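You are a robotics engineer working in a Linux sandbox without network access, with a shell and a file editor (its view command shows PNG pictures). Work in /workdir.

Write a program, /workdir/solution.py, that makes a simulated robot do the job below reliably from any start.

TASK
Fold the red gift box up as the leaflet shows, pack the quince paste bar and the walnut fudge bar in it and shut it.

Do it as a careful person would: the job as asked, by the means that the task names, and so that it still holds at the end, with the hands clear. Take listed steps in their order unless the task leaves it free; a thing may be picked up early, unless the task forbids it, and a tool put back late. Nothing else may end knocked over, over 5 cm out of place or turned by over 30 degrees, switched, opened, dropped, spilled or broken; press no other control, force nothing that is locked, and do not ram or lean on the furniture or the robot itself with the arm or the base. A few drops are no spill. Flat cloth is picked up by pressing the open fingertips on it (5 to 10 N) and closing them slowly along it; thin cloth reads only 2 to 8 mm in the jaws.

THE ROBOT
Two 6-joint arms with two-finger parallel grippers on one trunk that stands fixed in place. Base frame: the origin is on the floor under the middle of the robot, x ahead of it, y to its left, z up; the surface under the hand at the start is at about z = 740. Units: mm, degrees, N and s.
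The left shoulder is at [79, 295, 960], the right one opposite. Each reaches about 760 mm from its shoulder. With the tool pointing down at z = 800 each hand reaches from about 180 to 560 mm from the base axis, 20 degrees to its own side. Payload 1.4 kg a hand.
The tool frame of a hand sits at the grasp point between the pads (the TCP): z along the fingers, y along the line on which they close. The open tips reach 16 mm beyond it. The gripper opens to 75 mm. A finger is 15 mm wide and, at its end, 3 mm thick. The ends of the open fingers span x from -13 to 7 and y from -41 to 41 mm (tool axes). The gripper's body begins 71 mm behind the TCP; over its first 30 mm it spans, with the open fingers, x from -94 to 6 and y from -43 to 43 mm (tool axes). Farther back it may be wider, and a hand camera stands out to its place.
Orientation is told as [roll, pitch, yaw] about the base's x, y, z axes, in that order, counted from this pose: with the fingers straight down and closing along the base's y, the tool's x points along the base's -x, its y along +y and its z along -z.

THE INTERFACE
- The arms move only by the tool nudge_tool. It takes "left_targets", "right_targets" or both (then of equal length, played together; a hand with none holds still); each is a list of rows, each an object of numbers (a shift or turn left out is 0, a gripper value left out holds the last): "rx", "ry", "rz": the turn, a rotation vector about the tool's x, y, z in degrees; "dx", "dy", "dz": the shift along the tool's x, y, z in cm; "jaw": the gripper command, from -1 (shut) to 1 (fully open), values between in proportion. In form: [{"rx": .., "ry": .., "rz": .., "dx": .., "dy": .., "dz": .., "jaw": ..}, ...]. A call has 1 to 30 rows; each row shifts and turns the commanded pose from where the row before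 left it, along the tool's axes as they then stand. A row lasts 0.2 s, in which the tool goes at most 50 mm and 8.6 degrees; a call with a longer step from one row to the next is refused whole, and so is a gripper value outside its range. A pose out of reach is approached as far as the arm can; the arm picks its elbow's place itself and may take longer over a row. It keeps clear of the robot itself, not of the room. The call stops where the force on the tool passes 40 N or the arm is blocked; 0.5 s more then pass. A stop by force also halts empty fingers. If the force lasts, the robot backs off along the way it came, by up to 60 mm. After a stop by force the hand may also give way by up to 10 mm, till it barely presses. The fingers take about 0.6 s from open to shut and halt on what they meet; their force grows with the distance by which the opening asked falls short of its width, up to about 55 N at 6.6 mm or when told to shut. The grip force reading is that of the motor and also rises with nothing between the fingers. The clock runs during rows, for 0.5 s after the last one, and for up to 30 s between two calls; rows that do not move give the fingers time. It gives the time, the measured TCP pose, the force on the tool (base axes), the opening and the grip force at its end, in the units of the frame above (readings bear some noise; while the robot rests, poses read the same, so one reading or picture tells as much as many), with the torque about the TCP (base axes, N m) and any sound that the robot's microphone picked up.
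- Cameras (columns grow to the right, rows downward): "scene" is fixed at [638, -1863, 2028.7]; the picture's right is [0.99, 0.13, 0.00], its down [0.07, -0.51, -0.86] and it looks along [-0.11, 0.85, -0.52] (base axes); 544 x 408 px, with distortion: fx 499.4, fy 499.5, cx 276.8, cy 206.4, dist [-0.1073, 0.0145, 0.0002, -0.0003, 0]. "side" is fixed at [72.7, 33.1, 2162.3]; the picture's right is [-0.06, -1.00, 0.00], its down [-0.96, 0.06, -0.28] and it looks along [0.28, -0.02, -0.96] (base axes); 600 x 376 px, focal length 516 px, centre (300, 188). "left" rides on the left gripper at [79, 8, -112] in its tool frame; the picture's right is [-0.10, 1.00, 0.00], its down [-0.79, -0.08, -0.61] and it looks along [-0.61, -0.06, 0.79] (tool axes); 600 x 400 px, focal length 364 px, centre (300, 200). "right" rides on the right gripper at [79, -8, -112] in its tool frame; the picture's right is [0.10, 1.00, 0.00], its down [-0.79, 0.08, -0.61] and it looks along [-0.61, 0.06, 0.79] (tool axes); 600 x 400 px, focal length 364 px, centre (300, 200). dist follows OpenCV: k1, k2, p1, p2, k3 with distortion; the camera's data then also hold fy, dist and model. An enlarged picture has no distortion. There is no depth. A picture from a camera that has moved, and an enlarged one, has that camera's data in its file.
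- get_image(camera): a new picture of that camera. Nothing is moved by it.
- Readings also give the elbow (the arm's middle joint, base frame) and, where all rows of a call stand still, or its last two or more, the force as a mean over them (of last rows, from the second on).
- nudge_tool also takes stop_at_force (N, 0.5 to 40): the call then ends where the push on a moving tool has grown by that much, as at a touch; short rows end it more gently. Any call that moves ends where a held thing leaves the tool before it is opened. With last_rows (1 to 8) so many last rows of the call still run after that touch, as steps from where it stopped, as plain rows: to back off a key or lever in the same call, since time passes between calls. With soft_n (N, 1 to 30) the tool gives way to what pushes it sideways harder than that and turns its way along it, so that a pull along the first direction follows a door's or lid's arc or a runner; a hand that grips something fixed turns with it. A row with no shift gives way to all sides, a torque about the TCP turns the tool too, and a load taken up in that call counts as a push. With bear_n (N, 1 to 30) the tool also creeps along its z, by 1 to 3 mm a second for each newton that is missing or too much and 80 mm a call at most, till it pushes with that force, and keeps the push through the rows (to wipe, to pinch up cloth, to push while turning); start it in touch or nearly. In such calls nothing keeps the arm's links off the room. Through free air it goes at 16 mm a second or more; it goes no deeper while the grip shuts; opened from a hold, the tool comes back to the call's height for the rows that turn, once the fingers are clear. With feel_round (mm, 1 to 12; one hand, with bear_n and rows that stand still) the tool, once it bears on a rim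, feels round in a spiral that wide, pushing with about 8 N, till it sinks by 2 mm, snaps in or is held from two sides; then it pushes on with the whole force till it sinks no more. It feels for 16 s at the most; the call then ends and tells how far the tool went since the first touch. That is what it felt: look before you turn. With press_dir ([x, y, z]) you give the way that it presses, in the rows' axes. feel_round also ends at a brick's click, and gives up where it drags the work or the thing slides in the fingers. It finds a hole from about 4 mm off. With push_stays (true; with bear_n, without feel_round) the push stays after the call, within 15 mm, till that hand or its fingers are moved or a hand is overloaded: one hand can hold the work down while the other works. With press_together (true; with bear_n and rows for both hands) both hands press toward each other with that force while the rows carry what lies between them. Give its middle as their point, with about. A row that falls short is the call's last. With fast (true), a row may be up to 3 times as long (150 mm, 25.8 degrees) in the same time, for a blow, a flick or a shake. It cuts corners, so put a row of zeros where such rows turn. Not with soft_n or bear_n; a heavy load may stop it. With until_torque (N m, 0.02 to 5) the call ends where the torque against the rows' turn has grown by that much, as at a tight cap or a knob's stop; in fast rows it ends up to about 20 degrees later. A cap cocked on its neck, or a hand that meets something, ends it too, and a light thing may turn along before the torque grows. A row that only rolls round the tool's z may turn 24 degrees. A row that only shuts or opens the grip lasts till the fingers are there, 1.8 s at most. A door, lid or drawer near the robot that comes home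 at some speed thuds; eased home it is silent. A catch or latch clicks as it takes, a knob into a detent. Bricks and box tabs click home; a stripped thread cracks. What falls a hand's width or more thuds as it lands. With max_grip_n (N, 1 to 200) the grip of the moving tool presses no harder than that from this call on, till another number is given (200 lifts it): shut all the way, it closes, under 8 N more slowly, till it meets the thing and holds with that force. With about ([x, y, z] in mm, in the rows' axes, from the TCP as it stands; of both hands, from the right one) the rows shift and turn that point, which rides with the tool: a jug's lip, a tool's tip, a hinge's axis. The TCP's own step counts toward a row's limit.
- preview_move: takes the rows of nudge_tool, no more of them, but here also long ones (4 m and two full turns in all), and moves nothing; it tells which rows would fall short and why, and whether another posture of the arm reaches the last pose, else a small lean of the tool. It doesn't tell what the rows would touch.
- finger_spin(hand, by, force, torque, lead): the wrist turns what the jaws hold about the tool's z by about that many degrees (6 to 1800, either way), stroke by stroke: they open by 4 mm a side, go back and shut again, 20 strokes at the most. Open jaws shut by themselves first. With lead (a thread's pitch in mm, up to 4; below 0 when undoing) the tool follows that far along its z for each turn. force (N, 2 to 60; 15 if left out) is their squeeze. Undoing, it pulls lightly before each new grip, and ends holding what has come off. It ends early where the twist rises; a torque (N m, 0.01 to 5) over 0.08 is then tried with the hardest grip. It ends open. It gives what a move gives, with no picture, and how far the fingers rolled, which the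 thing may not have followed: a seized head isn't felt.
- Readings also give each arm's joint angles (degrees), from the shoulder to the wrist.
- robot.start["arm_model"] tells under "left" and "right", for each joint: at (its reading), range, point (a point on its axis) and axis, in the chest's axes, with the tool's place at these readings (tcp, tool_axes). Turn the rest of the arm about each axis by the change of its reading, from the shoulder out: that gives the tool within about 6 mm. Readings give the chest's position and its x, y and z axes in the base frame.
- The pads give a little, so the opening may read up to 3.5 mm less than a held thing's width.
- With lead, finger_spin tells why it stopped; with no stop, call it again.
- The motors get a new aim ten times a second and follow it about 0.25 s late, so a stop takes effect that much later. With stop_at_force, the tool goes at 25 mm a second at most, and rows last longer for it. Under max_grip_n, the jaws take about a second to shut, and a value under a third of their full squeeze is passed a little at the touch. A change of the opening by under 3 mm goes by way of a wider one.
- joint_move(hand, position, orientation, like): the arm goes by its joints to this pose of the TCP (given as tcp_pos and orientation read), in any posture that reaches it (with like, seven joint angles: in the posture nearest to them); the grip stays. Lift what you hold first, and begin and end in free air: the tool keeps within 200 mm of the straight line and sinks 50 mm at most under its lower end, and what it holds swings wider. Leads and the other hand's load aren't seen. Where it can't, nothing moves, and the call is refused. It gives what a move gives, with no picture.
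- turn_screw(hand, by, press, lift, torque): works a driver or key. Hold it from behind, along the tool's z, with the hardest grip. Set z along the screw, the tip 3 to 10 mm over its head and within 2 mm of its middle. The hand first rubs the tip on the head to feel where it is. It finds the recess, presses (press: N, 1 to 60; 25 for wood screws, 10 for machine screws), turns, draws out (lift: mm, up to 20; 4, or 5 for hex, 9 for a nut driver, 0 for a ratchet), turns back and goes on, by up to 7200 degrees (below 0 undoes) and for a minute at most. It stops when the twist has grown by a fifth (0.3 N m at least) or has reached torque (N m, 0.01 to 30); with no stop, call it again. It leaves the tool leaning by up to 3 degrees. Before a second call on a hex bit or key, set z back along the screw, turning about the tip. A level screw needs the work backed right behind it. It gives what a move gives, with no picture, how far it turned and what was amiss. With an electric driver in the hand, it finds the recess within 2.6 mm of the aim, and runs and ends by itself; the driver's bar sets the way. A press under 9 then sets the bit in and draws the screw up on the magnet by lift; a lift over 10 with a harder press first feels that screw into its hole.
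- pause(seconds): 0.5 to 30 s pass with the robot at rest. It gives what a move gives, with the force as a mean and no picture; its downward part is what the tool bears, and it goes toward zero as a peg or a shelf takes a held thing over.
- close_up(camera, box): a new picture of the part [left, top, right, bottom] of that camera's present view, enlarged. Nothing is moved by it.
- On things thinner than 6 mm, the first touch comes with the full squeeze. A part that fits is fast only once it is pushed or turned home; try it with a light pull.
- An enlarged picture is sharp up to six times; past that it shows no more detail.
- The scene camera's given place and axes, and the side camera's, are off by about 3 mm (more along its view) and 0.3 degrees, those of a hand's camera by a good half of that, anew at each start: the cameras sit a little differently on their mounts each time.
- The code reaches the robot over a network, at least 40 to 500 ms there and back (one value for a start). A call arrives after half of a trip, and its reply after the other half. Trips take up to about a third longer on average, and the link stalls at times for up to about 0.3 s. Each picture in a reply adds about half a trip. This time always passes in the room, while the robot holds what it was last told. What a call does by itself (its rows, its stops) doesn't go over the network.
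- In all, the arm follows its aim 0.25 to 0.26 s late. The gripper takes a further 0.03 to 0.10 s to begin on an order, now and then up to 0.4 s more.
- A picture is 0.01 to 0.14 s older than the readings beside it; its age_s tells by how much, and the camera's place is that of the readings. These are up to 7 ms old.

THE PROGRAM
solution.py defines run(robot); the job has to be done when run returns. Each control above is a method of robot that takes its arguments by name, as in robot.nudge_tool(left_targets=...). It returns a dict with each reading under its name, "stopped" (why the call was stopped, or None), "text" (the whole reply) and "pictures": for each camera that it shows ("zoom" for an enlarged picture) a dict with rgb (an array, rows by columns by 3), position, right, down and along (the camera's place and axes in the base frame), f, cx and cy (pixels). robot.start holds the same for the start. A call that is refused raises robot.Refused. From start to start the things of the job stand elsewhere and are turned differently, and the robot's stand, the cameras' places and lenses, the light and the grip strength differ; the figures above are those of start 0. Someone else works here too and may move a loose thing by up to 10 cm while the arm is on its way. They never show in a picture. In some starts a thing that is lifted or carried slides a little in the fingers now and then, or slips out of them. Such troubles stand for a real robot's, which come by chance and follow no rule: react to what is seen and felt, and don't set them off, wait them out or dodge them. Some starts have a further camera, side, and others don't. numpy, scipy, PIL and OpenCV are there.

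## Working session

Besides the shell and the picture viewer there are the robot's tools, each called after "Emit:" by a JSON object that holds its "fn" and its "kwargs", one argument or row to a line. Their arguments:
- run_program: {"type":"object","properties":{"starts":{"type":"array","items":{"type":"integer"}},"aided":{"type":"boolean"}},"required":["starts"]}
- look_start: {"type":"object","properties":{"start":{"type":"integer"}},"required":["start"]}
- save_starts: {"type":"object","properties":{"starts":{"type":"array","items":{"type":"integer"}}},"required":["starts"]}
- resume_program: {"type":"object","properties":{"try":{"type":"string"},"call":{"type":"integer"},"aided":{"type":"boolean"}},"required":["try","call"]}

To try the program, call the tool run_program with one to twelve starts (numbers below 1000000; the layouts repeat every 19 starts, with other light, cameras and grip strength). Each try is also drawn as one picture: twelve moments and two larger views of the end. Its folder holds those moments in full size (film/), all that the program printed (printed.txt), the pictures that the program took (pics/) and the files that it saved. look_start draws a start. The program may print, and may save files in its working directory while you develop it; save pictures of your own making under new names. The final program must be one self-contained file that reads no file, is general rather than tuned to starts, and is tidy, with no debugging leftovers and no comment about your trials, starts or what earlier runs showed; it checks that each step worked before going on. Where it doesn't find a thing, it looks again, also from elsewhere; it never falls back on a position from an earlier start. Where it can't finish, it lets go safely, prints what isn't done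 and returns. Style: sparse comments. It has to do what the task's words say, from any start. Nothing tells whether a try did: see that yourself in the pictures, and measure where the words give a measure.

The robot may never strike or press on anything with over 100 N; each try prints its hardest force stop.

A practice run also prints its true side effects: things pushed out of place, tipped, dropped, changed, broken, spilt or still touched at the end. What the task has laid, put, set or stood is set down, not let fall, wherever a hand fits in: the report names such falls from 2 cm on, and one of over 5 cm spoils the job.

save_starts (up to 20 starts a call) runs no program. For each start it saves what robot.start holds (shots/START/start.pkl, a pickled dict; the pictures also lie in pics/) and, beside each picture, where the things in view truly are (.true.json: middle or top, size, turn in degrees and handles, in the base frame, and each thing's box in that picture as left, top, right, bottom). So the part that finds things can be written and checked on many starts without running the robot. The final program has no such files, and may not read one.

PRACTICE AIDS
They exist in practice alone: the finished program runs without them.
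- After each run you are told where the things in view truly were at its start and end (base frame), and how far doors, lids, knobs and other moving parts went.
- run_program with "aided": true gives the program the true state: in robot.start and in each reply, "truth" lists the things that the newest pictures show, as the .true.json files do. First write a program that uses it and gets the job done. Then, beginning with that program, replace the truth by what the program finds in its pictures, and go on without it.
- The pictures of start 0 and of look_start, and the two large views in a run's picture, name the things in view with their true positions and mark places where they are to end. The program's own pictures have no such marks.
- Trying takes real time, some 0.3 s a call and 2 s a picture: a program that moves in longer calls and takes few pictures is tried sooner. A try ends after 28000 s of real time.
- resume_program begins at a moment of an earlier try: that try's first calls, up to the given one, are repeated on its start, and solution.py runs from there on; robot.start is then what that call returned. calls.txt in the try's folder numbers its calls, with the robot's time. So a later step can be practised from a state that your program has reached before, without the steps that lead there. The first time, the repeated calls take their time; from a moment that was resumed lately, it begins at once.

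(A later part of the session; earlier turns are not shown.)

```bash
cd /workdir; cat dev/exp.py dev/e30.py dev/log.py dev/boxm.py dev/vis.py dev/plan.py
```

```text
np.set_printoptions(precision=1,suppress=True,linewidth=170)
SHORT={'front wall':'front','back wall':'back','lid':'lid','tuck flap':'tuck'}
for _s,_n in (('left','L'),('right','R')):
    for _a,_b in (('front ear','fear'),('back ear','bear'),('lid wing','wing'),('outer wall','outer'),('wall top','top'),('inner wall','inner')): SHORT[_s+' '+_a]=_b+_n
def truth(r):
    out={}
    for t in r.get('truth',[]):
        if t['name']=='red gift box': out['box']=(t['centre'],t['yaw'],t['tilt'])
        elif 'now' in t: out[SHORT[t['name'][13:]]]=t['now']
        elif 'bar' in t['name']: out[t['name']]=(t['centre'],t['yaw'])
    return out
def run(robot):
    robot=Logged(robot)
    try: go(robot)
    except Failed as e: print('== NOT DONE',e)
    finally:
        robot.save(); _pk.dump(SEEN,open('seen.pkl','wb'))
DRY=False; SEEN=[]
def dbg(a,q,m): b=a.balls(q); return f' miss {m:.0f} q {np.degrees(q).round()} low {(b[:,2]-b[:,3]).min()-TABLE:.0f}'
def _freeze(v):
    if isinstance(v,Box): return ('Box',type(v).__name__,v.state)
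    if isinstance(v,dict): return {k:_freeze(x) for k,x in v.items()}
    return v
def _thaw(v):
    if isinstance(v,tuple) and v and isinstance(v[0],str) and v[0]=='Box': return globals()[v[1]](**v[2])
    if isinstance(v,dict): return {k:_thaw(x) for k,x in v.items()}
    return v
class X(Job):
    """experiment helper"""
    def __init__(s,robot):
        s.robot=robot; s.T={}; s.live=set()
        if STATE:
            import base64,zlib
            d=_pk.loads(zlib.decompress(base64.b64decode(STATE))); now=robot.start
            for c in d['start']['pictures'].values(): c['rgb']=np.zeros((8,8,3),'u1')
            robot.start=d['start']; Job.__init__(s,robot); s.T=d['T']; robot.n=d['n']; s.__dict__.update(_thaw(d['extra']))
            for a in s.rig.arms:
                a.rest_at(d[a.name]['aim']); a.__dict__.update(d[a.name])
            s.upd(now)
            if s.box is None: s.box=s.real
        else: Job.__init__(s,robot); s.upd(robot.start)
        s.L,s.R=s.arms; globals()['JOB']=s; robot.hook=s.upd
    def mark(s,name):
        extra=_freeze({k:v for k,v in s.__dict__.items() if k not in('robot','rig','arms','L','R','T','live')})
        st={k:v for k,v in s.robot.start.items() if k not in('truth','pictures','text')}
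        st['pictures']={c:{k:v for k,v in p.items() if k!='rgb'} for c,p in s.robot.start['pictures'].items()}
        d=dict(start=st,T=s.T,n=s.robot.n,extra=extra,**{a.name:{k:getattr(a,k) for k in('cal','side','jaw','aim','sent','q','want','trim','push','tip','width')} for a in s.rig.arms})
        _pk.dump(d,open(f'mark_{name}.pkl','wb')); print('MARK',name,s.robot.n,'t',s.rig.last.get('time_s'),'real',round(_time.time()-s.robot.t0))
    def survey(s):
        box=s.box=s.real; S=[]
        for n in BARS: s.bars[n]=Box(*s.T[n][0][:2],s.T[n][1]) if n in s.T else None
        for a in s.arms: s.rig.jump(a,vec(330,a.sign*300,930),DOWN)
        for a in s.arms:
            for *w,d in SURVEY:
                q=survey_joints(a,box.at(0,20),w,d)
                if q is None: print('== no pose',a.name,w); continue
                P=a.true(q)
                s.rig.swing({a:Step(*P,tip=(0,0,0))},rest=3)
                if DRY: continue
                v=s.rig.look(a); t=sight(v,box); s.keep('survey',[v],())
                if t: S.append((v,t))
                else: print('no sight',a.name,w)
            s.rig.swing({a:Step(vec(330,a.sign*300,930),DOWN)})
        if not DRY:
            b,m=calibrate(S,box); print('cal',b.state,s.T['box'],m,[a.cal.round(2).tolist() for a in s.rig.arms])
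            b,m=calibrate(S,box,(.3,.3,.3)); print('cal',b.state,m,[a.cal.round(2).tolist() for a in s.rig.arms])
        for n in BARS: s.bars[n]=Box(*s.T[n][0][:2],s.T[n][1])
    def upd(s,r):
        t=truth(r); s.T.update(t)
        if t: s.live=set(t); s.fresh=getattr(s,'fresh',set())|s.live
    def note(s,tag,*arms):
        for a in arms: s.st(a,tag)
    def expect(s,**k): s.box=s.box.but(**k)
    def keep(s,kind,views,names):
        if not DRY: SEEN.append(dict(kind=kind,n=s.robot.n,names=names,box=s.box.state,bars=_freeze(s.bars),T=dict(s.T),fresh=set(s.fresh),pinned=s.pinned,
            hands={a.name:(*a.pose(),a.width,a.q) for a in s.arms},cal={a.name:a.cal for a in s.arms},views=[dict(rgb=v.rgb,f=v.f,c=v.c,p=v.p,R=v.R,arm=v.arm.name,q=v.q,side=v.side) for v in views]))
    def see(s,*names):
        V=s.eyes(); 
        if DRY: return
        s.keep('box',V,names); c,y,_=s.T['box']
        s.box=s.box.but(x=c[0],y=c[1],yaw=y,**{k:v for k,v in s.T.items() if k in PANELS and k in s.fresh}); s.fresh=set()
        print('see',s.robot.n,s.state())
    def see_bar(s,arm,name):
        v=s.rig.look(arm)
        if DRY: return
        s.keep('bar',[v],name); c,y=s.T[name]; s.bars[name]=Box(c[0],c[1],y); print('bar',name,c,y)
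    @property
    def real(s):
        c,y,_=s.T['box']; return Box(c[0],c[1],y,**{k:v for k,v in s.T.items() if k in PANELS})
    def mv(s,a,steps,speed=120,tag=None,**k):
        s.rig.move({a:steps},speed,**k)
        if tag is not None: s.st(a,tag)
    def st(s,a,tag=''):
        b=s.real if 'box' in s.T else s.box; tip=b.local(a.point()); g=a.step(); w=np.degrees(logm(g.R@a.pose()[1].T))@b.R
        snd=[l for l in s.rig.last.get('text','').split('\n') if 'heard' in l]
        i=lambda v:'(%d %d %d)'%tuple(np.round(v))
        print(tag,a.name[0],s.robot.n,'tip',i(tip),'err',i(b.local(g.at)-tip),'F',i(a.force@b.R),'w%.1f'%a.width,'|',s.state(),*snd)
    def state(s):
        if 'box' not in s.T: return ''
        return ' '.join(f'{k}={v:.{int(abs(v)<3)}f}' for k,v in s.T.items() if k in PANELS and abs(v)>0.45 and k in s.live)+' box %d,%d,%d %d %d'%(*s.T['box'][0],*s.T['box'][1:])
def go(robot):
    X(robot).work()
import pickle as _pk, time as _time
class Logged:
    """dev only: records every call and reply"""
    def __init__(s, robot):
        s._r=robot; s.start=robot.start; s.Refused=robot.Refused; s.log=[('start',{},robot.start)]; s.t0=_time.time(); s.n=0; s.hook=lambda r:0
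    def __getattr__(s,name):
        f=getattr(s._r,name)
        def g(**k):
            s.n+=1
            r=f(**k); s.log.append((name,k,{a:b for a,b in r.items() if a!='pictures'})); s.hook(r); return r
        return g
    def save(s):
        _pk.dump(s.log,open('log.pkl','wb')); print('real time',round(_time.time()-s.t0,1),'calls',s.n)


# The blank, in its own frame: u to the right, v towards the lid, w up from the table.
TABLE = 740.0
CARD = 2.6


def mirrored(half):
    return half + [(-u, v) for u, v in half[::-1]]


def blank_panels():
    """name: (parent, point on the crease, direction of the crease, outline)"""
    ear = [(84.9, 57.2), (131.6, 57.4), (135.3, 61.2), (135.3, 101.5), (110.3, 115.5), (84.9, 117.3)]
    wing = [(76.6, 122.5), (87.6, 124), (99.3, 129.5), (111, 138.8), (122.6, 151.8), (133.6, 167.1),
            (133.6, 198.1), (76.6, 217.9)]
    panels = {
        'base': (None, (0, 0), (1, 0), mirrored([(88.3, -54.1), (88.3, 54.1)])),
        'front': ('base', (0, -54.1), (-1, 0), mirrored(
            [(4, -109), (9.3, -112.8), (11, -119.2), (86, -119.2), (86, -54.1)])),
        'back': ('base', (0, 54.1), (1, 0), mirrored([(86, 54.1), (86, 120)])),
        'lid': ('back', (0, 118.8), (1, 0), mirrored([(77.8, 118.8), (77.8, 225.1)])),
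        'tuck': ('lid', (0, 223.9), (1, 0), mirrored(
            [(72.8, 223.9), (72.8, 261), (71.1, 269.6), (66.2, 276.9), (58.9, 281.8), (50.3, 283.5)])),
    }
    for s, n in ((1, 'R'), (-1, 'L')):
        for name, parent, at, outline in (
                ('fear', 'front', 84.9, [(u, -v) for u, v in ear[::-1]]),
                ('bear', 'back', 84.9, ear),
                ('wing', 'lid', 76.6, wing),
                ('outer', 'base', 88.3, [(88.3, -54.3), (99, -55.5), (154.6, -55.5), (154.6, 55.5), (99, 55.5), (88.3, 54.3)]),
                ('top', 'outer' + n, 153.4, [(153.4, -51.5), (160, -51.5), (160, 51.5), (153.4, 51.5)]),
                ('inner', 'top' + n, 160.0, [(160, -51.5), (223.7, -48.3), (223.7, 48.3), (160, 51.5)])):
            panels[name + n] = (parent, (s * at, 0), (0, -s), [(s * u, v) for u, v in outline[::s]])
    return panels


PANELS = blank_panels()


def panel_poses(folds):
    """Turn and shift of each panel from the flat blank, for fold angles in degrees."""
    poses = {}
    for name, (parent, at, axis, _) in PANELS.items():
        R, t = poses[parent] if parent else (np.eye(3), np.zeros(3))
        angle = folds.get(name, 0)
        if angle:
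            c, E = vec(*at, CARD / 2), turn((*axis, 0), angle)
            R, t = R @ E, t + R @ (c - E @ c)
        poses[name] = R, t
    return poses


def edge_samples(outline, step=4.0):
    points, along = [], []
    for a, b in zip(outline, outline[1:] + outline[:1]):
        a, b = vec(*a, 0), vec(*b, 0)
        n = int(round(np.linalg.norm(b - a) / step))
        for i in range(n):
            points.append(a + (b - a) * (i + 0.5) / n)
            along.append(unit(b - a))
    return np.array(points), np.array(along)


EDGES = {name: edge_samples(p[3]) for name, p in PANELS.items()}
CORNERS = {name: np.array([(u, v, w) for u, v in p[3] for w in (0, CARD)]) for name, p in PANELS.items()}


class Box:
    """Where the box lies and how far each crease is folded."""

    def __init__(self, x, y, yaw, **folds):
        self.state = dict(x=x, y=y, yaw=yaw, **folds)
        self.R, self.t = turn((0, 0, 1), yaw), vec(x, y, TABLE)

    def __getitem__(self, name):
        return self.state.get(name, 0.0)

    def but(self, **changes):
        return Box(**{**self.state, **changes})

    def at(self, u, v, w=0.0):
        return self.R @ vec(u, v, w) + self.t

    def local(self, p):
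        return (p - self.t) @ self.R

    def panels(self):
        return {name: (self.R @ R, self.R @ t + self.t) for name, (R, t) in panel_poses(self.state).items()}


class View:
    """A picture without distortion and its camera's pose."""

    def __init__(self, picture):
        self.f, self.c = picture['f'], vec(picture['cx'], picture['cy'])
        self.rgb = picture['rgb']
        if 'dist' in picture:
            K = np.array([[self.f, 0, self.c[0] - 0.5], [0, picture['fy'], self.c[1] - 0.5], [0, 0, 1]])
            self.rgb = cv2.undistort(self.rgb, K, np.array(picture['dist'], float))
        self.p = vec(*picture['position'])
        self.R = Rotation.from_matrix(np.c_[picture['right'], picture['down'], picture['along']]).as_matrix()
        smooth = cv2.GaussianBlur(self.rgb.astype(np.float32), (0, 0), 0.7)
        self.light = smooth.mean(2)
        self.red = (smooth[..., 0] - smooth[..., 1:].max(2)) / (smooth[..., 0] + 15)
        card = self.red > 0.5
        self.bright = np.median(self.light[card]) * 1.1 if card.sum() > 50 else 50.0

    def project(self, X, shift=None):
        p, R = self.p, self.R
        if shift is not None:
            p, R = p + shift[:3], expm(np.radians(shift[3:])) @ R
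        d = (X - p) @ R
        return self.f * d[..., :2] / np.maximum(d[..., 2:], 5.0) + self.c

    def sample(self, image, x, outside=np.nan):
        return map_coordinates(image, [x[..., 1] - 0.5, x[..., 0] - 0.5], order=1, cval=outside)

    def evidence(self):
        """1 on red card, -1 on what is light and not red, 0 on what may be a hand."""
        return np.float32(self.red > 0.42) - np.float32((self.red < 0.3) & (self.light > self.bright))

    def silhouette(self, box, shift=None):
        mask = np.zeros(self.red.shape, np.uint8)
        for name, (R, t) in box.panels().items():
            x = self.project(CORNERS[name] @ R.T + t, shift)
            cv2.fillConvexPoly(mask, cv2.convexHull(np.int32(np.clip(x - 0.5, -2e4, 2e4) * 8)), 1, shift=3)
        return mask

    def matches(self, box, shift, reach):
        """For points on the model's outline, the nearest step from red to light along the normal."""
        mask, found = self.silhouette(box, shift), {}
        steps = np.arange(-reach - 4, reach + 4.01, 0.5)
        for name, (R, t) in box.panels().items():
            P, T = EDGES[name]
            N = np.cross(T, (0, 0, 1))
            x, ahead, out, top = (self.project((P + d) @ R.T + t, shift) for d in (0, T, N, vec(0, 0, CARD)))
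            n = (ahead - x)[:, ::-1] * (-1, 1)
            n *= (np.sign(((out - x) * n).sum(1)) / (np.linalg.norm(n, axis=1) + 1e-9))[:, None]
            upper = (((top - x) * n).sum(1) > 0)[:, None]
            x, P = np.where(upper, top, x), P + upper * vec(0, 0, CARD)
            free = (self.sample(mask, x + 2.5 * n, 1) == 0) & (self.sample(mask, x + 5 * n, 1) == 0)
            P, x, n = P[free], x[free], n[free]
            line = x[:, None] + steps[:, None] * n[:, None]
            red, light = self.sample(self.red, line), self.sample(self.light, line)
            step = ((red[:, 7:-8] > 0.4) & (red[:, 8:-7] <= 0.4) & (red[:, 15:] < 0.28)
                    & (light[:, 15:] > self.bright))
            i = np.flatnonzero(step.any(1))
            if len(i):
                k = np.where(step[i], np.abs(steps[7:-8]), 1e9).argmin(1) + 7
                offset = steps[k] + 0.5 * (red[i, k] - 0.4) / (red[i, k] - red[i, k + 1])
                found[name] = P[i], n[i], x[i] + offset[:, None] * n[i]
        return found


def fit_box(views, box, free, slack, reaches):
    """Fits the box's `free` values (name: spread) and each camera's pose (spread `slack`) to the outline.

    Returns the box, the cameras' shifts and the number of close edge points on each panel."""
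    names = list(free)
    spread = np.r_[list(free.values()), np.repeat(np.array(slack * len(views), float), 3)]
    x = np.zeros(len(spread))

    def unpack(x):
        x = x * spread
        return box.but(**{n: box[n] + d for n, d in zip(names, x)}), x[len(names):].reshape(-1, 6)

    def errors(x):
        model, shifts = unpack(x)
        poses = model.panels()
        return [(name, ((view.project(P @ poses[name][0].T + poses[name][1], shift) - to) * n).sum(1))
                for view, shift, found in zip(views, shifts, seen) for name, (P, n, to) in found.items()]

    for reach in reaches:
        model, shifts = unpack(x)
        seen = [view.matches(model, shift, reach) for view, shift in zip(views, shifts)]
        if not any(seen):
            return box, unpack(x * 0)[1], {}
        scale = max(reach / 5, 0.7)
        for _ in range(3):
            e = np.concatenate([e for _, e in errors(x)])
            J = np.array([np.concatenate([e for _, e in errors(x + d)]) - e for d in np.eye(len(x)) * 1e-4]).T * 1e4
            w = 0.3 / (scale ** 2 + e ** 2)
            x = x - np.linalg.solve(J.T @ (J * w[:, None]) + np.eye(len(x)), J.T @ (w * e) + x)
    close = {}
    for name, e in errors(x):
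        close[name] = close.get(name, 0) + int((np.abs(e) < 1.5).sum())
    return *unpack(x), close


GRID = 4.0


def table_grid(w=0.0):
    x, y = np.meshgrid(np.arange(0, 1100, GRID), np.arange(-800, 800, GRID))
    return np.dstack([x, y, np.full_like(x, TABLE + w)])


def search_blank(views):
    """The flat blank's rough place, by template, and the share of it that shows red."""
    grid = table_grid(CARD)
    seen = [view.sample(view.evidence(), view.project(grid), 0) for view in views]
    score = np.float32(np.max(seen, 0) + 0.3 * np.minimum(np.min(seen, 0), 0) * (np.max(seen, 0) <= 0))
    best = 0.0, None
    for yaw in range(-180, 180, 5):
        shape = np.zeros((161, 161), np.float32)
        for panel in PANELS.values():
            outline = np.array(panel[3]) @ turn((0, 0, 1), yaw)[:2, :2].T
            cv2.fillPoly(shape, [np.int32(np.round(outline / GRID + 80))], 1)
        kernel = 2 * shape - cv2.dilate(shape, np.ones((9, 9)))
        _, top, _, (i, j) = cv2.minMaxLoc(cv2.filter2D(score, -1, kernel, borderType=cv2.BORDER_CONSTANT))
        top /= np.abs(kernel).sum()
        if top > best[0]:
            best = top, Box(*grid[j, i, :2], yaw)
    return best[1], best[0]


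# Nooks of the blank's outline in pairs; a fingertip in each cages the blank.
NOOKS = [((145, -65), (-145, 65)), ((145, -65), (-113, 127)), ((145, -65), (-87, 226)),
         ((113, 127), (-113, 127)), ((0, -119), (87, 226))]
RIM = np.vstack([EDGES[name][0][::3] for name in PANELS])


def wrapped(angle):
    return (angle + 180) % 360 - 180


def apart(a, b):
    return (np.linalg.norm(a[:, None, :3] - b[None, :, :3], axis=2) - a[:, None, 3] - b[None, :, 3]).min()


def slid(box, goal, s):
    return box.but(x=box['x'] + (goal['x'] - box['x']) * s, y=box['y'] + (goal['y'] - box['y']) * s,
                   yaw=box['yaw'] + wrapped(goal['yaw'] - box['yaw']) * s)


def remaining(box, goal):
    return np.linalg.norm(box.t - goal.t) + 3 * abs(wrapped(box['yaw'] - goal['yaw']))


def plan_slide(arms, box, goal, near, far):
    """The nooks for the two arms, and the place nearest to the goal that they can bring the blank to."""
    pairs = [[(s * u, v) for u, v in pair[::k]] for pair in NOOKS for s in (1, -1) for k in (1, -1)]
    turn_by = wrapped(goal['yaw'] - box['yaw'])
    ends = [Box(goal['x'] + dx, goal['y'] + dy, box['yaw'] + turn_by * s)
            for s in (1, 0.85, 0.7, 0.55, 0.4, 0.2, 0) for dx in (0, -30, 30) for dy in (0, -40, 40, -80, 80)]
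    for end in sorted(ends, key=lambda end: remaining(end, goal)):
        way = [slid(box, end, s) for s in np.linspace(0, 1, 7)]
        if max((RIM @ b.R[0]).max() + b['x'] for b in way) > far:
            continue
        options = []
        for pair in pairs:
            spots = np.array([[b.at(*nook) for nook in pair] for b in way])
            reach = max(arm.distance(p) for row in spots for arm, p in zip(arms, row))
            if spots[..., 0].min() > max(near, 265) and reach < 565 and (spots[:, 0, 1] - spots[:, 1, 1]).min() > 60:
                options.append((max(reach, 470) - 0.2 * np.linalg.norm(spots[0, 0] - spots[0, 1]), pair, spots))
        for _, pair, spots in sorted(options, key=lambda option: option[0]):
            if all(apart(*(arm.balls(arm.solve(step.p, step.R)[0]) for arm, p in zip(arms, row)
                           for step in [Step(p, arm.easy(p))])) > 20 for row in spots[::2]):
                return pair, end
    return None, None
```

```bash
cd /workdir; cut -c1-220 runs/075_start0/printed.txt | head -70; echo ......; cut -c1-220 runs/075_start14/printed.txt | head -70
```

```text
== no pose left [15, 103, 0]
no sight right [52, 66, 45]
cal {'x': np.float64(430.0147988413013), 'y': np.float64(108.72032358857177), 'yaw': np.float64(160.99502301927254), 'fearR': -0.0, 'topR': 0.0, 'outerR': -0.0, 'innerR': 0.0, 'front': 0.0, 'bearR': 0.0, 'back': -0.0, 'w
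cal {'x': np.float64(434.9921844812235), 'y': np.float64(114.99780738355402), 'yaw': np.float64(161.9441402592861), 'fearR': -0.0, 'topR': 0.0, 'outerR': -0.0, 'innerR': 0.0, 'front': 0.0, 'bearR': 0.0, 'back': -0.0, 'wi
MARK cal 26 t 59.3 real 77
bar walnut fudge bar [436.0, -278.0, 749.0] -136.0
over bar r 30 tip (-118 374 32) err (-5 0 0) F (-3 0 -2) w75.0 |  box 435,115,741 162 0
gripped r 32 tip (-121 372 10) err (-2 1 0) F (0 1 3) w51.7 |  box 435,115,741 162 0
down r 33 tip (-111 505 9) err (-6 -2 1) F (1 0 5) w51.7 |  box 435,115,741 162 0
bar walnut fudge bar [383.0, -399.0, 749.0] 163.0
MARK room 36 t 83.6 real 102
slide l 38 tip (-2 -121 0) err (1 0 -3) F (-2 0 8) w0.0 |  box 435,115,741 162 0
slide r 38 tip (91 229 -4) err (-3 -1 1) F (1 -2 7) w0.2 |  box 435,115,741 162 0
slide l 39 tip (4 -113 1) err (16 4 -4) F (-8 1 2) w0.0 |  box 435,32,742 -174 0
slide r 39 tip (82 233 -4) err (-2 -9 1) F (4 0 1) w0.2 |  box 435,32,742 -174 0
slide l 40 tip (7 -133 80) err (-3 3 0) F (0 0 -2) w0.0 |  box 427,29,742 -172 0
slide r 40 tip (85 243 82) err (-2 -5 -2) F (0 0 -3) w0.2 |  box 427,29,742 -172 0
see 43  box 427,29,742 -172 0
MARK S 43 t 97.2 real 119
hold l 45 tip (32 -73 0) err (-2 1 -1) F (2 -3 26) w0.0 |  box 427,29,741 -172 0
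scoop up r 46 tip (33 262 82) err (-3 3 -2) F (0 6 -1) w75.2 | back=10 lid=14 tuck=6 box 427,29,742 -172 0
scoop r 47 tip (31 301 13) err (-1 -1 1) F (3 -2 2) w75.2 |  box 427,29,742 -172 0
deep r 48 tip (19 280 -3) err (11 -21 8) F (1 6 3) w75.2 |  box 427,29,742 -172 0
scoop up r 50 tip (33 262 81) err (-3 2 -1) F (0 6 -2) w75.2 | back=10 lid=14 tuck=6 box 427,29,742 -172 0
scoop r 51 tip (33 299 13) err (-3 1 1) F (3 -2 1) w75.2 |  box 427,29,742 -172 0
deep r 52 tip (22 280 -3) err (8 -21 8) F (0 5 3) w75.2 |  box 427,29,742 -172 0
scoop up r 54 tip (34 261 82) err (-4 3 -2) F (0 7 -2) w75.2 | back=10 lid=14 tuck=6 box 427,29,742 -172 0
scoop r 55 tip (32 299 14) err (-2 0 0) F (2 -2 2) w75.2 |  box 427,29,742 -172 0
deep r 56 tip (25 280 -2) err (5 -20 7) F (1 6 4) w75.2 |  box 427,29,742 -172 0
scoop up r 58 tip (34 261 82) err (-4 3 -2) F (2 7 0) w75.2 | back=10 lid=14 tuck=6 box 427,29,742 -172 0
scoop r 59 tip (31 299 14) err (-1 0 0) F (3 -1 1) w75.2 |  box 427,29,742 -172 0
deep r 60 tip (21 280 -3) err (9 -21 8) F (-1 6 3) w75.2 |  box 427,29,742 -172 0
Starting over: an edge of the blank could not be lifted
see 66  box 426,30,742 -172 0
hold l 68 tip (32 -74 0) err (-2 2 -1) F (1 -3 26) w0.2 |  box 426,30,742 -172 0
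scoop up r 69 tip (33 262 82) err (-3 2 -2) F (1 6 -1) w75.2 | back=10 lid=14 tuck=6 box 426,30,742 -172 0
scoop r 70 tip (32 300 15) err (-2 0 -1) F (3 -2 2) w75.2 |  box 426,30,742 -172 0
deep r 71 tip (22 281 -3) err (8 -21 8) F (0 5 2) w75.2 |  box 426,30,742 -172 0
scoop up r 73 tip (34 262 82) err (-4 3 -2) F (1 7 0) w75.2 | back=10 lid=14 tuck=6 box 426,30,742 -172 0
scoop r 74 tip (32 299 15) err (-2 0 -1) F (4 -2 1) w75.2 |  box 426,30,742 -172 0
deep r 75 tip (21 281 -3) err (9 -21 8) F (0 6 2) w75.2 |  box 426,30,742 -172 0
scoop up r 77 tip (34 262 82) err (-4 3 -2) F (1 6 0) w75.2 | back=10 lid=14 tuck=6 box 426,30,742 -172 0
scoop r 78 tip (33 299 14) err (-2 0 0) F (3 -3 1) w75.2 |  box 427,30,742 -172 0
deep r 79 tip (22 280 -3) err (9 -21 8) F (0 5 2) w75.2 |  box 427,30,742 -172 0
scoop up r 81 tip (35 261 83) err (-4 3 -3) F (2 7 -1) w75.2 | back=10 lid=14 tuck=6 box 427,30,742 -172 0
scoop r 82 tip (32 299 15) err (-1 1 -1) F (3 -2 0) w75.2 | front=0.6 lid=-0.9 tuck=0.7 box 427,30,742 -172 1
deep r 83 tip (22 281 -3) err (9 -21 8) F (0 7 2) w75.2 | front=0.6 lid=-0.9 tuck=0.7 box 427,30,742 -172 1
Starting over: an edge of the blank could not be lifted
see 89 front=0.5 lid=-0.6 tuck=0.7 box 426,30,742 -172 0
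hold l 91 tip (32 -74 0) err (-2 2 -1) F (1 -3 27) w0.1 | lid=-0.5 tuck=0.7 box 426,30,742 -172 0
scoop up r 92 tip (35 262 82) err (-5 3 -2) F (-1 7 0) w75.2 | back=10 lid=14 tuck=6 box 426,30,742 -172 0
scoop r 93 tip (31 300 15) err (-1 0 -1) F (2 -2 2) w75.2 | front=0.5 lid=-0.6 tuck=1.1 box 426,30,742 -172 0
deep r 94 tip (21 280 -3) err (9 -21 8) F (0 6 3) w75.2 | front=0.5 lid=-0.6 tuck=0.9 box 426,30,742 -172 0
scoop up r 96 tip (35 262 81) err (-5 3 -1) F (1 7 -1) w75.2 | back=10 lid=14 tuck=6 box 426,30,742 -172 0
scoop r 97 tip (34 299 14) err (-4 1 0) F (2 -2 1) w75.2 | tuck=0.6 box 426,30,742 -172 0
deep r 98 tip (23 280 -3) err (7 -21 8) F (1 5 3) w75.2 | tuck=0.6 box 426,30,742 -172 0
scoop up r 100 tip (35 262 82) err (-5 3 -2) F (1 7 0) w75.2 | back=10 lid=14 tuck=6 box 426,30,742 -172 0
scoop r 101 tip (32 299 14) err (-2 0 0) F (3 -3 1) w75.2 | tuck=0.7 box 426,30,742 -172 0
deep r 102 tip (24 280 -3) err (6 -21 8) F (0 7 3) w75.2 | tuck=0.7 box 426,30,742 -172 0
scoop up r 104 tip (36 262 81) err (-6 3 -1) F (1 7 -1) w75.2 | back=10 lid=14 tuck=6 box 426,30,742 -172 0
scoop r 105 tip (32 299 14) err (-2 0 0) F (1 -3 2) w75.2 | front=0.5 wingR=1.3 lid=-0.9 tuck=0.9 wingL=0.9 box 426,30,742 -172 1
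deep r 106 tip (26 280 -2) err (4 -20 7) F (1 7 4) w75.2 | front=0.5 wingR=1.3 lid=-0.9 tuck=0.6 wingL=0.9 box 426,30,742 -172 1
Starting over: an edge of the blank could not be lifted
see 112 wingR=1.3 lid=-0.7 tuck=0.6 wingL=0.9 box 425,31,742 -171 0
== NOT DONE the back wall is not up
real time 442.4 calls 112
......
cal {'x': np.float64(478.3060243439587), 'y': np.float64(198.40340193869957), 'yaw': np.float64(-68.281656036666), 'fearR': -0.0, 'front': 0.0, 'topR': 0.0, 'innerR': 0.0, 'outerR': -0.0, 'innerL': 0.0, 'topL': 0.0, 'fea
cal {'x': np.float64(474.00041791576643), 'y': np.float64(205.99875499922229), 'yaw': np.float64(-67.06084828770217), 'fearR': -0.0, 'front': 0.0, 'topR': 0.0, 'innerR': 0.0, 'outerR': -0.0, 'innerL': 0.0, 'topL': 0.0, '
MARK cal 28 t 64.3 real 84
bar quince paste bar [515.0, 434.0, 749.0] -116.0
over bar l 32 tip (-196 123 32) err (2 4 0) F (-2 -6 0) w74.8 |  box 474,206,741 -67 0
gripped l 34 tip (-195 125 9) err (1 1 1) F (-2 0 4) w52.1 |  box 474,206,741 -67 0
down l 35 tip (-242 129 9) err (0 2 1) F (0 0 4) w52.0 |  box 474,206,741 -67 0
bar quince paste bar [497.0, 478.0, 749.0] -159.0
bar walnut fudge bar [407.0, -271.0, 749.0] 98.0
over bar r 42 tip (413 -248 34) err (0 0 -2) F (-1 -4 1) w75.1 |  box 474,206,741 -67 0
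gripped r 44 tip (411 -249 8) err (2 1 2) F (1 0 4) w51.7 |  box 474,206,741 -67 0
down r 45 tip (548 -306 9) err (4 2 1) F (0 1 4) w51.7 |  box 474,206,741 -67 0
bar walnut fudge bar [411.0, -413.0, 749.0] 162.0
MARK room 48 t 110.8 real 131
slide l 50 tip (-115 129 1) err (0 -1 -4) F (1 3 8) w0.5 |  box 474,206,741 -67 0
slide r 50 tip (144 -70 -2) err (2 4 -1) F (1 0 7) w0.0 |  box 474,206,741 -67 0
slide l 52 tip (-88 121 0) err (-4 0 -3) F (1 3 2) w0.5 |  box 434,-29,742 -13 0
slide r 52 tip (167 -54 2) err (-5 5 -5) F (2 3 4) w0.0 |  box 434,-29,742 -13 0
slide l 53 tip (-89 127 84) err (4 1 -4) F (-2 0 -2) w0.5 | fearR=0.6 topR=0.6 innerR=1.1 outerL=-0.7 wingL=1.4 box 406,-24,742 -16 0
slide r 53 tip (209 -46 84) err (-1 0 -4) F (-2 0 -1) w0.0 | fearR=0.6 topR=0.6 innerR=1.1 outerL=-0.7 wingL=1.4 box 406,-24,742 -16 0
see 56 fearR=0.6 outerL=-0.7 wingL=1.4 box 406,-24,742 -16 0
MARK S 56 t 129.4 real 158
hold r 58 tip (-34 -73 -3) err (4 1 3) F (-1 -5 26) w0.0 | fearR=0.6 wingL=1.4 box 406,-24,742 -16 0
scoop up l 59 tip (-30 264 82) err (0 1 -2) F (-1 7 -1) w75.1 | fearR=0.6 back=10 wingL=1.4 lid=14 tuck=6 box 406,-24,742 -16 0
scoop l 60 tip (-36 297 14) err (6 2 0) F (-4 -3 1) w75.1 | fearR=0.6 wingL=1.1 box 406,-24,742 -16 0
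deep l 61 tip (-20 282 2) err (-10 -22 3) F (-3 5 4) w75.1 | fearR=0.6 wingL=1.1 box 406,-24,742 -16 0
scoop up l 63 tip (-30 264 82) err (0 1 -2) F (-2 6 -1) w75.1 | fearR=0.6 back=10 wingL=1.1 lid=14 tuck=6 box 406,-24,742 -16 0
scoop l 64 tip (-34 297 13) err (5 1 1) F (-3 -3 2) w75.1 | fearR=0.6 front=0.5 back=-0.5 wingL=0.9 lid=-0.6 tuck=1.0 box 406,-23,742 -16 1
deep l 65 tip (-19 281 2) err (-11 -22 3) F (0 5 3) w75.1 | fearR=0.6 front=0.5 back=-0.5 wingL=0.9 lid=-0.6 tuck=0.8 box 406,-23,742 -16 1
scoop up l 67 tip (-30 263 82) err (0 1 -2) F (-1 7 -2) w75.1 | fearR=0.6 back=10 wingL=0.9 lid=13 tuck=6 box 406,-23,742 -16 0
scoop l 68 tip (-34 297 14) err (4 1 0) F (-3 -3 1) w75.1 | fearR=0.6 front=0.5 wingL=0.8 lid=-0.7 tuck=1.0 box 407,-23,742 -16 1
deep l 69 tip (-19 281 2) err (-12 -22 3) F (-1 5 3) w75.1 | fearR=0.6 front=0.5 wingL=0.8 lid=-0.7 tuck=0.7 box 407,-23,742 -16 1
scoop up l 71 tip (-31 262 83) err (0 1 -3) F (-1 7 -1) w75.1 | fearR=0.6 back=10 wingL=0.8 lid=14 tuck=6 box 407,-23,742 -16 0
scoop l 72 tip (-39 297 15) err (3 1 -1) F (-4 -3 2) w75.1 | fearR=0.6 front=0.6 back=-0.5 wingL=0.7 lid=-0.7 tuck=1.0 box 407,-23,742 -17 1
deep l 73 tip (-27 280 2) err (-8 -23 3) F (-1 4 2) w75.1 | fearR=0.6 front=0.6 back=-0.5 wingL=0.7 lid=-0.7 tuck=0.9 box 407,-23,742 -17 1
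Starting over: an edge of the blank could not be lifted
see 79 fearR=0.5 front=0.5 wingL=0.7 lid=-0.6 tuck=0.6 box 406,-24,742 -17 0
hold r 81 tip (-37 -74 -3) err (7 2 3) F (-2 -5 27) w0.0 | fearR=0.5 wingL=0.7 tuck=0.6 box 406,-24,742 -17 0
scoop up l 82 tip (-30 262 83) err (0 2 -3) F (-2 6 -1) w75.1 | fearR=0.5 back=10 wingL=0.7 lid=14 tuck=6 box 406,-24,742 -17 0
scoop l 83 tip (-35 298 14) err (5 2 0) F (-2 -3 1) w75.1 | fearR=0.5 front=0.5 back=-0.5 wingL=0.6 lid=-0.5 tuck=1.1 box 406,-24,742 -17 0
deep l 84 tip (-22 281 2) err (-8 -22 3) F (0 6 4) w75.1 | fearR=0.5 front=0.5 back=-0.5 wingL=0.6 lid=-0.5 tuck=0.8 box 406,-24,742 -17 0
scoop up l 86 tip (-30 263 84) err (0 2 -4) F (-1 6 0) w75.1 | fearR=0.5 back=10 wingL=0.6 lid=13 tuck=6 box 406,-24,742 -17 0
scoop l 87 tip (-35 298 14) err (5 1 0) F (-3 -2 1) w75.1 | fearR=0.5 wingL=0.6 box 406,-24,742 -17 0
deep l 88 tip (-22 281 2) err (-8 -21 3) F (-1 3 4) w75.1 | fearR=0.5 wingL=0.6 box 406,-24,742 -17 0
scoop up l 90 tip (-31 264 81) err (1 1 -1) F (1 7 -1) w75.1 | fearR=0.5 back=10 wingL=0.6 lid=13 tuck=6 box 406,-24,742 -17 0
scoop l 91 tip (-35 299 15) err (5 1 -1) F (-4 -3 1) w75.1 | fearR=0.5 wingL=0.6 tuck=0.7 box 406,-24,742 -17 0
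deep l 92 tip (-21 281 2) err (-9 -22 3) F (0 4 3) w75.1 | fearR=0.5 wingL=0.6 tuck=0.7 box 406,-24,742 -17 0
scoop up l 94 tip (-31 263 82) err (1 1 -2) F (-2 7 -1) w75.1 | fearR=0.5 back=10 wingL=0.6 lid=13 tuck=6 box 406,-24,742 -17 0
scoop l 95 tip (-36 298 14) err (6 1 0) F (-3 -3 1) w75.1 | fearR=0.5 outerL=0.5 wingL=0.5 tuck=0.8 box 406,-24,742 -17 0
deep l 96 tip (-22 281 2) err (-8 -22 3) F (-2 4 4) w75.1 | fearR=0.5 outerL=0.5 wingL=0.5 tuck=0.6 box 406,-24,742 -17 0
Starting over: an edge of the blank could not be lifted
see 102 fearR=0.5 wingL=0.5 tuck=0.6 box 405,-24,742 -17 0
hold r 104 tip (-37 -74 -3) err (7 2 3) F (-1 -5 27) w0.0 | fearR=0.5 wingL=0.5 tuck=0.6 box 405,-24,742 -17 0
scoop up l 105 tip (-30 263 82) err (0 1 -2) F (0 6 -1) w75.1 | fearR=0.5 back=10 wingL=0.5 lid=13 tuck=6 box 405,-24,742 -17 0
scoop l 106 tip (-36 299 14) err (6 1 0) F (-2 -2 1) w75.1 | fearR=0.5 front=0.6 wingL=0.8 lid=-0.7 tuck=0.8 box 405,-24,742 -17 1
deep l 107 tip (-22 281 2) err (-8 -22 3) F (-3 3 4) w75.1 | fearR=0.5 front=0.6 wingL=0.8 lid=-0.7 wingR=1.3 tuck=0.6 box 405,-24,742 -17 1
scoop up l 109 tip (-31 263 82) err (1 1 -2) F (-2 6 -1) w75.1 | fearR=0.5 back=10 wingL=0.8 lid=13 wingR=1.3 tuck=6 box 405,-24,742 -17 0
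scoop l 110 tip (-34 298 14) err (4 1 0) F (-3 -4 0) w75.1 | fearR=0.5 front=0.5 wingL=0.7 lid=-0.8 tuck=1.0 box 405,-24,742 -17 0
deep l 111 tip (-22 281 2) err (-8 -22 3) F (-1 6 3) w75.1 | fearR=0.5 front=0.5 wingL=0.7 lid=-0.8 wingR=1.1 tuck=0.8 box 405,-24,742 -17 0
scoop up l 113 tip (-31 264 82) err (1 1 -2) F (0 7 -2) w75.1 | fearR=0.5 back=10 wingL=0.7 lid=13 wingR=1.1 tuck=6 box 405,-24,742 -17 0
scoop l 114 tip (-35 299 14) err (4 0 0) F (-4 -2 2) w75.1 | fearR=0.5 wingL=0.6 tuck=0.5 box 406,-24,742 -17 0
deep l 115 tip (-21 281 2) err (-10 -22 3) F (0 5 3) w75.1 | fearR=0.5 wingL=0.6 wingR=0.9 box 406,-24,742 -17 0
scoop up l 117 tip (-32 263 82) err (1 1 -2) F (0 6 -1) w75.1 | fearR=0.5 back=10 wingL=0.6 lid=13 wingR=0.9 tuck=6 box 406,-24,742 -17 0
scoop l 118 tip (-35 299 14) err (4 0 0) F (-3 -3 1) w75.1 | fearR=0.5 front=0.5 back=-0.5 wingL=0.5 tuck=1.1 box 406,-24,742 -17 0
deep l 119 tip (-22 281 2) err (-9 -22 3) F (-1 5 3) w75.1 | fearR=0.5 front=0.5 back=-0.5 wingL=0.5 wingR=0.8 tuck=0.6 box 406,-24,742 -17 0
Starting over: an edge of the blank could not be lifted
see 125 fearR=0.5 wingL=0.5 box 405,-24,742 -17 0
== NOT DONE the back wall is not up
real time 491.7 calls 125
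```

```bash
cd /workdir; ls dev/v1; grep -n "catch_edge" -A32 dev/job_old1.py | head -110
```

```text
arm.py
exp.py
job.py
job2.py
job3.py
plan.py
vis.py
40:    def catch_edge(self, arm, F, x, radius, pitch, stroke, force=7):
41-        """Gets a fingertip under the free edge of a flat panel and raises it by a centimetre.
42-
43-        The first stroke (inward, height, roll) drags the edge up, which leaves a gap that the second one finds."""
44-        def at(inward, height, roll, push=(0, 0, 0), speed=None):
45-            return F((x, inward - radius, height), hand(180, pitch, -roll), push, 1, PAD, speed)
46-
47-        for _ in range(4):
48-            _, top, roll = stroke[-1]
49-            self.rig.move({arm: [at(-10, 14, 8), at(-10, 0, 8, speed=35), at(-10, -3, 8, (0, 0, -3)),
50-                                 at(2, -3, 8, (0, 4, -3), 20), at(3, -4, 8, (0, force, -12)), at(3, -3, 10, (0, force, -3))]
51-                           + [at(*point, (0, force, 0), 35) for point in stroke]}, 100)
52-            self.note('scoop up', arm)
53-            self.rig.move({arm: [at(2, top * 0.7, roll), at(-10, top * 0.7 + 1, roll, speed=40)]}, 100)
54-            self.note('scoop', arm)
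55-            self.rig.move({arm: [at(-10, 8, 12), at(-10, -3, 12, (0, 0, -3), 35), at(2, -3, 12, (0, 4, -3), 20),
56-                                 at(3, -3, 12, (0, force, -1)), at(3, 0, 19, (0, force, 0), 30),
57-                                 at(3, 4, 28, (0, force, 0.5), 30), at(3, 9, 36, (0, force, 1.5), 30)]}, 100)
58-            self.note('catch', arm)
59-            if F.local(arm.point())[1] + radius < 5 + 1.3 * force:
60-                return
61-            self.rig.move({arm: [at(5, 20, 12), at(-12, 20, 8)]}, 100)
62-        raise Failed('an edge of the blank could not be lifted')
63-
64-    def wall_frames(self):
65-        return (Frame(self.box, (self.side, 0), (0, s), (0, v)) for s, v in ((1, 0), (1, -54.1), (-1, 54.1)))
66-
67-    def loosen_front(self):
68-        lid_arm, front_arm = self.arms[::self.side]
69-        base, front, _ = self.wall_frames()
70-        press = base((-30, 0, CARD), hand(180, 10, 38), jaw=-1, tip=(7, -3, 16.5))
71-        self.rig.swing({lid_arm: press.but(50 * UP), front_arm: front((-30, -75, 60), hand(180, 5, -8), jaw=1, tip=PAD)})
72-        self.hold(lid_arm, press)
73:        self.catch_edge(front_arm, front, -30, 65, 5, [(3, -2, 22), (3, 1, 35)])
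74-
75-        def bend(radius, angle, roll, inward=0, normal=0):
76-            return front.under(-30, radius, angle, hand(180, 5, -roll), inward, normal, tip=PAD)
77-        self.rig.move({front_arm: [bend(62, 16, 42, 7, 3), bend(61, 28, 45, 6, 5), bend(58, 50, 42, 4, 6)]}, 60)
78-        self.note('front up', front_arm)
79-        self.rig.move({front_arm: [bend(58, 30, 40, 0, 2), bend(62, 15, 40), bend(90, 12, 35), bend(110, 40, 35)]}, 120)
80-        self.expect(front=18)
81-        self.unhold(lid_arm, 90)
82-        self.note('front off', front_arm)
83-        self.mark('front')
84-
85-    def push_wall(self, arm, F, pitch, way):
86-        """Bends a wall over to its stop with the closed fingers and keeps it there till the crease has set."""
87-        def bend(radius, angle, roll, normal=0):
88-            return F.under(-20, radius, angle, hand(180, pitch, -roll), 0.4 * normal, normal, jaw=-1, tip=TOE)
89-        self.rig.move({arm: [bend(*point) for point in way] + [bend(54, 100, 46, 6), bend(54, 120, 44, 6.5), bend(54, 146, 42, 7)]}, 70)
90-        self.note('pushed', arm)
91-        self.rig.take(self.robot.pause(seconds=7))
92-        self.note('held', arm)
93-        self.rig.move({arm: [bend(54, 120, 44, 3), bend(54, 95, 45, 1), bend(54, 72, 45).but(speed=20), bend(120, 45, 40)]}, 60)
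94-
95-    def raise_back(self):
96-        lid_arm, front_arm = self.arms[::self.side]
97-        base, _, back = self.wall_frames()
98-        press = base((-30, -15, CARD), hand(180, 5, -54), jaw=-1, tip=(7, 3, 16.5))
99-        pitch = max((5, 15, 25), key=lambda p: lid_arm.comfort(
100-            [back.under(-30, r, a, hand(180, p, -roll)) for r, a, roll in ((240, 0, 8), (255, 35, 48), (213, 95, 15))]) - 0.3 * p)
101-        print('pitch', pitch)
102-        self.rig.swing({front_arm: press.but(70 * UP), lid_arm: back((-30, -240, 60), hand(180, pitch, -8), jaw=1, tip=PAD)})
103-        self.hold(front_arm, press, 20)
104-        self.note('hold', front_arm)
105:        self.catch_edge(lid_arm, back, -30, 229.4, pitch, [(4, 20, 8), (9, 45, 8)], 6)
106-
107-        def curl(radius, angle, roll, inward=0, normal=0, jaw=1, pitch=pitch):
108-            return back.under(-30, radius, angle, hand(180, pitch, -roll), inward, normal, jaw=jaw, tip=(7, -18.75 * (jaw + 1), 16.5))
109-        self.rig.move({lid_arm: [curl(226, 6, 40, 5), curl(223, 13, 46, 4), curl(212, 22, 52, 3), curl(210, 35, 52, 0, 1)]}, 80)
110-        self.rig.move({lid_arm: [curl(212, 50, 48, 0, 1.5), curl(213, 65, 38, 0, 2), curl(213, 80, 25, 0, 2), curl(213, 95, 15, 0, 2)]}, 120)
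111-        self.note('curl top', lid_arm)
112-        self.rig.move({lid_arm: [curl(213, 80, 25), curl(213, 65, 37), curl(213, 50, 45), curl(218, 36, 48), curl(260, 30, 48),
113-                                 curl(240, 15, 52, jaw=-1), curl(120, 13, 63, pitch=10, jaw=-1)]}, 150)
114-        self.expect(back=40)
115-        self.note('curl off', lid_arm)
116-        self.push_wall(lid_arm, back, 10, [(53, 28, 65), (52, 50, 62, 1), (52, 75, 52, 4)])
117-        self.expect(back=80)
118-        self.unhold(front_arm, 110)
119-        self.note('back off', lid_arm)
120-        self.mark('back')
121-
122-    def raise_front(self):
123-        lid_arm, front_arm = self.arms[::self.side]
124-        base, front, _ = self.wall_frames()
125-        press = base((-35, 24, CARD), hand(180, 20, 0), jaw=-1, tip=(7, 0, 16.5))
126-        self.rig.swing({front_arm: front.under(-20, 130, 20, hand(180, 5, -45), jaw=-1, tip=TOE)})
127-        self.park(lid_arm)
128-        self.rig.swing({lid_arm: base((-60, 0, 270), hand(180, 40, 0))})
129-        self.rig.move({lid_arm: [press.but(100 * UP)]}, 200)
130-        self.hold(lid_arm, press, 17)
131-        self.note('hold', lid_arm)
132-        self.push_wall(front_arm, front, 5, [(85, 5, 50), (54, 7, 50), (52, 25, 50, 2), (52, 48, 48, 5), (52, 75, 47, 6)])
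133-        self.expect(front=80)
134-        self.unhold(lid_arm, 110)
135-        self.note('front off', front_arm)
136-        self.mark('walls')
137-
```

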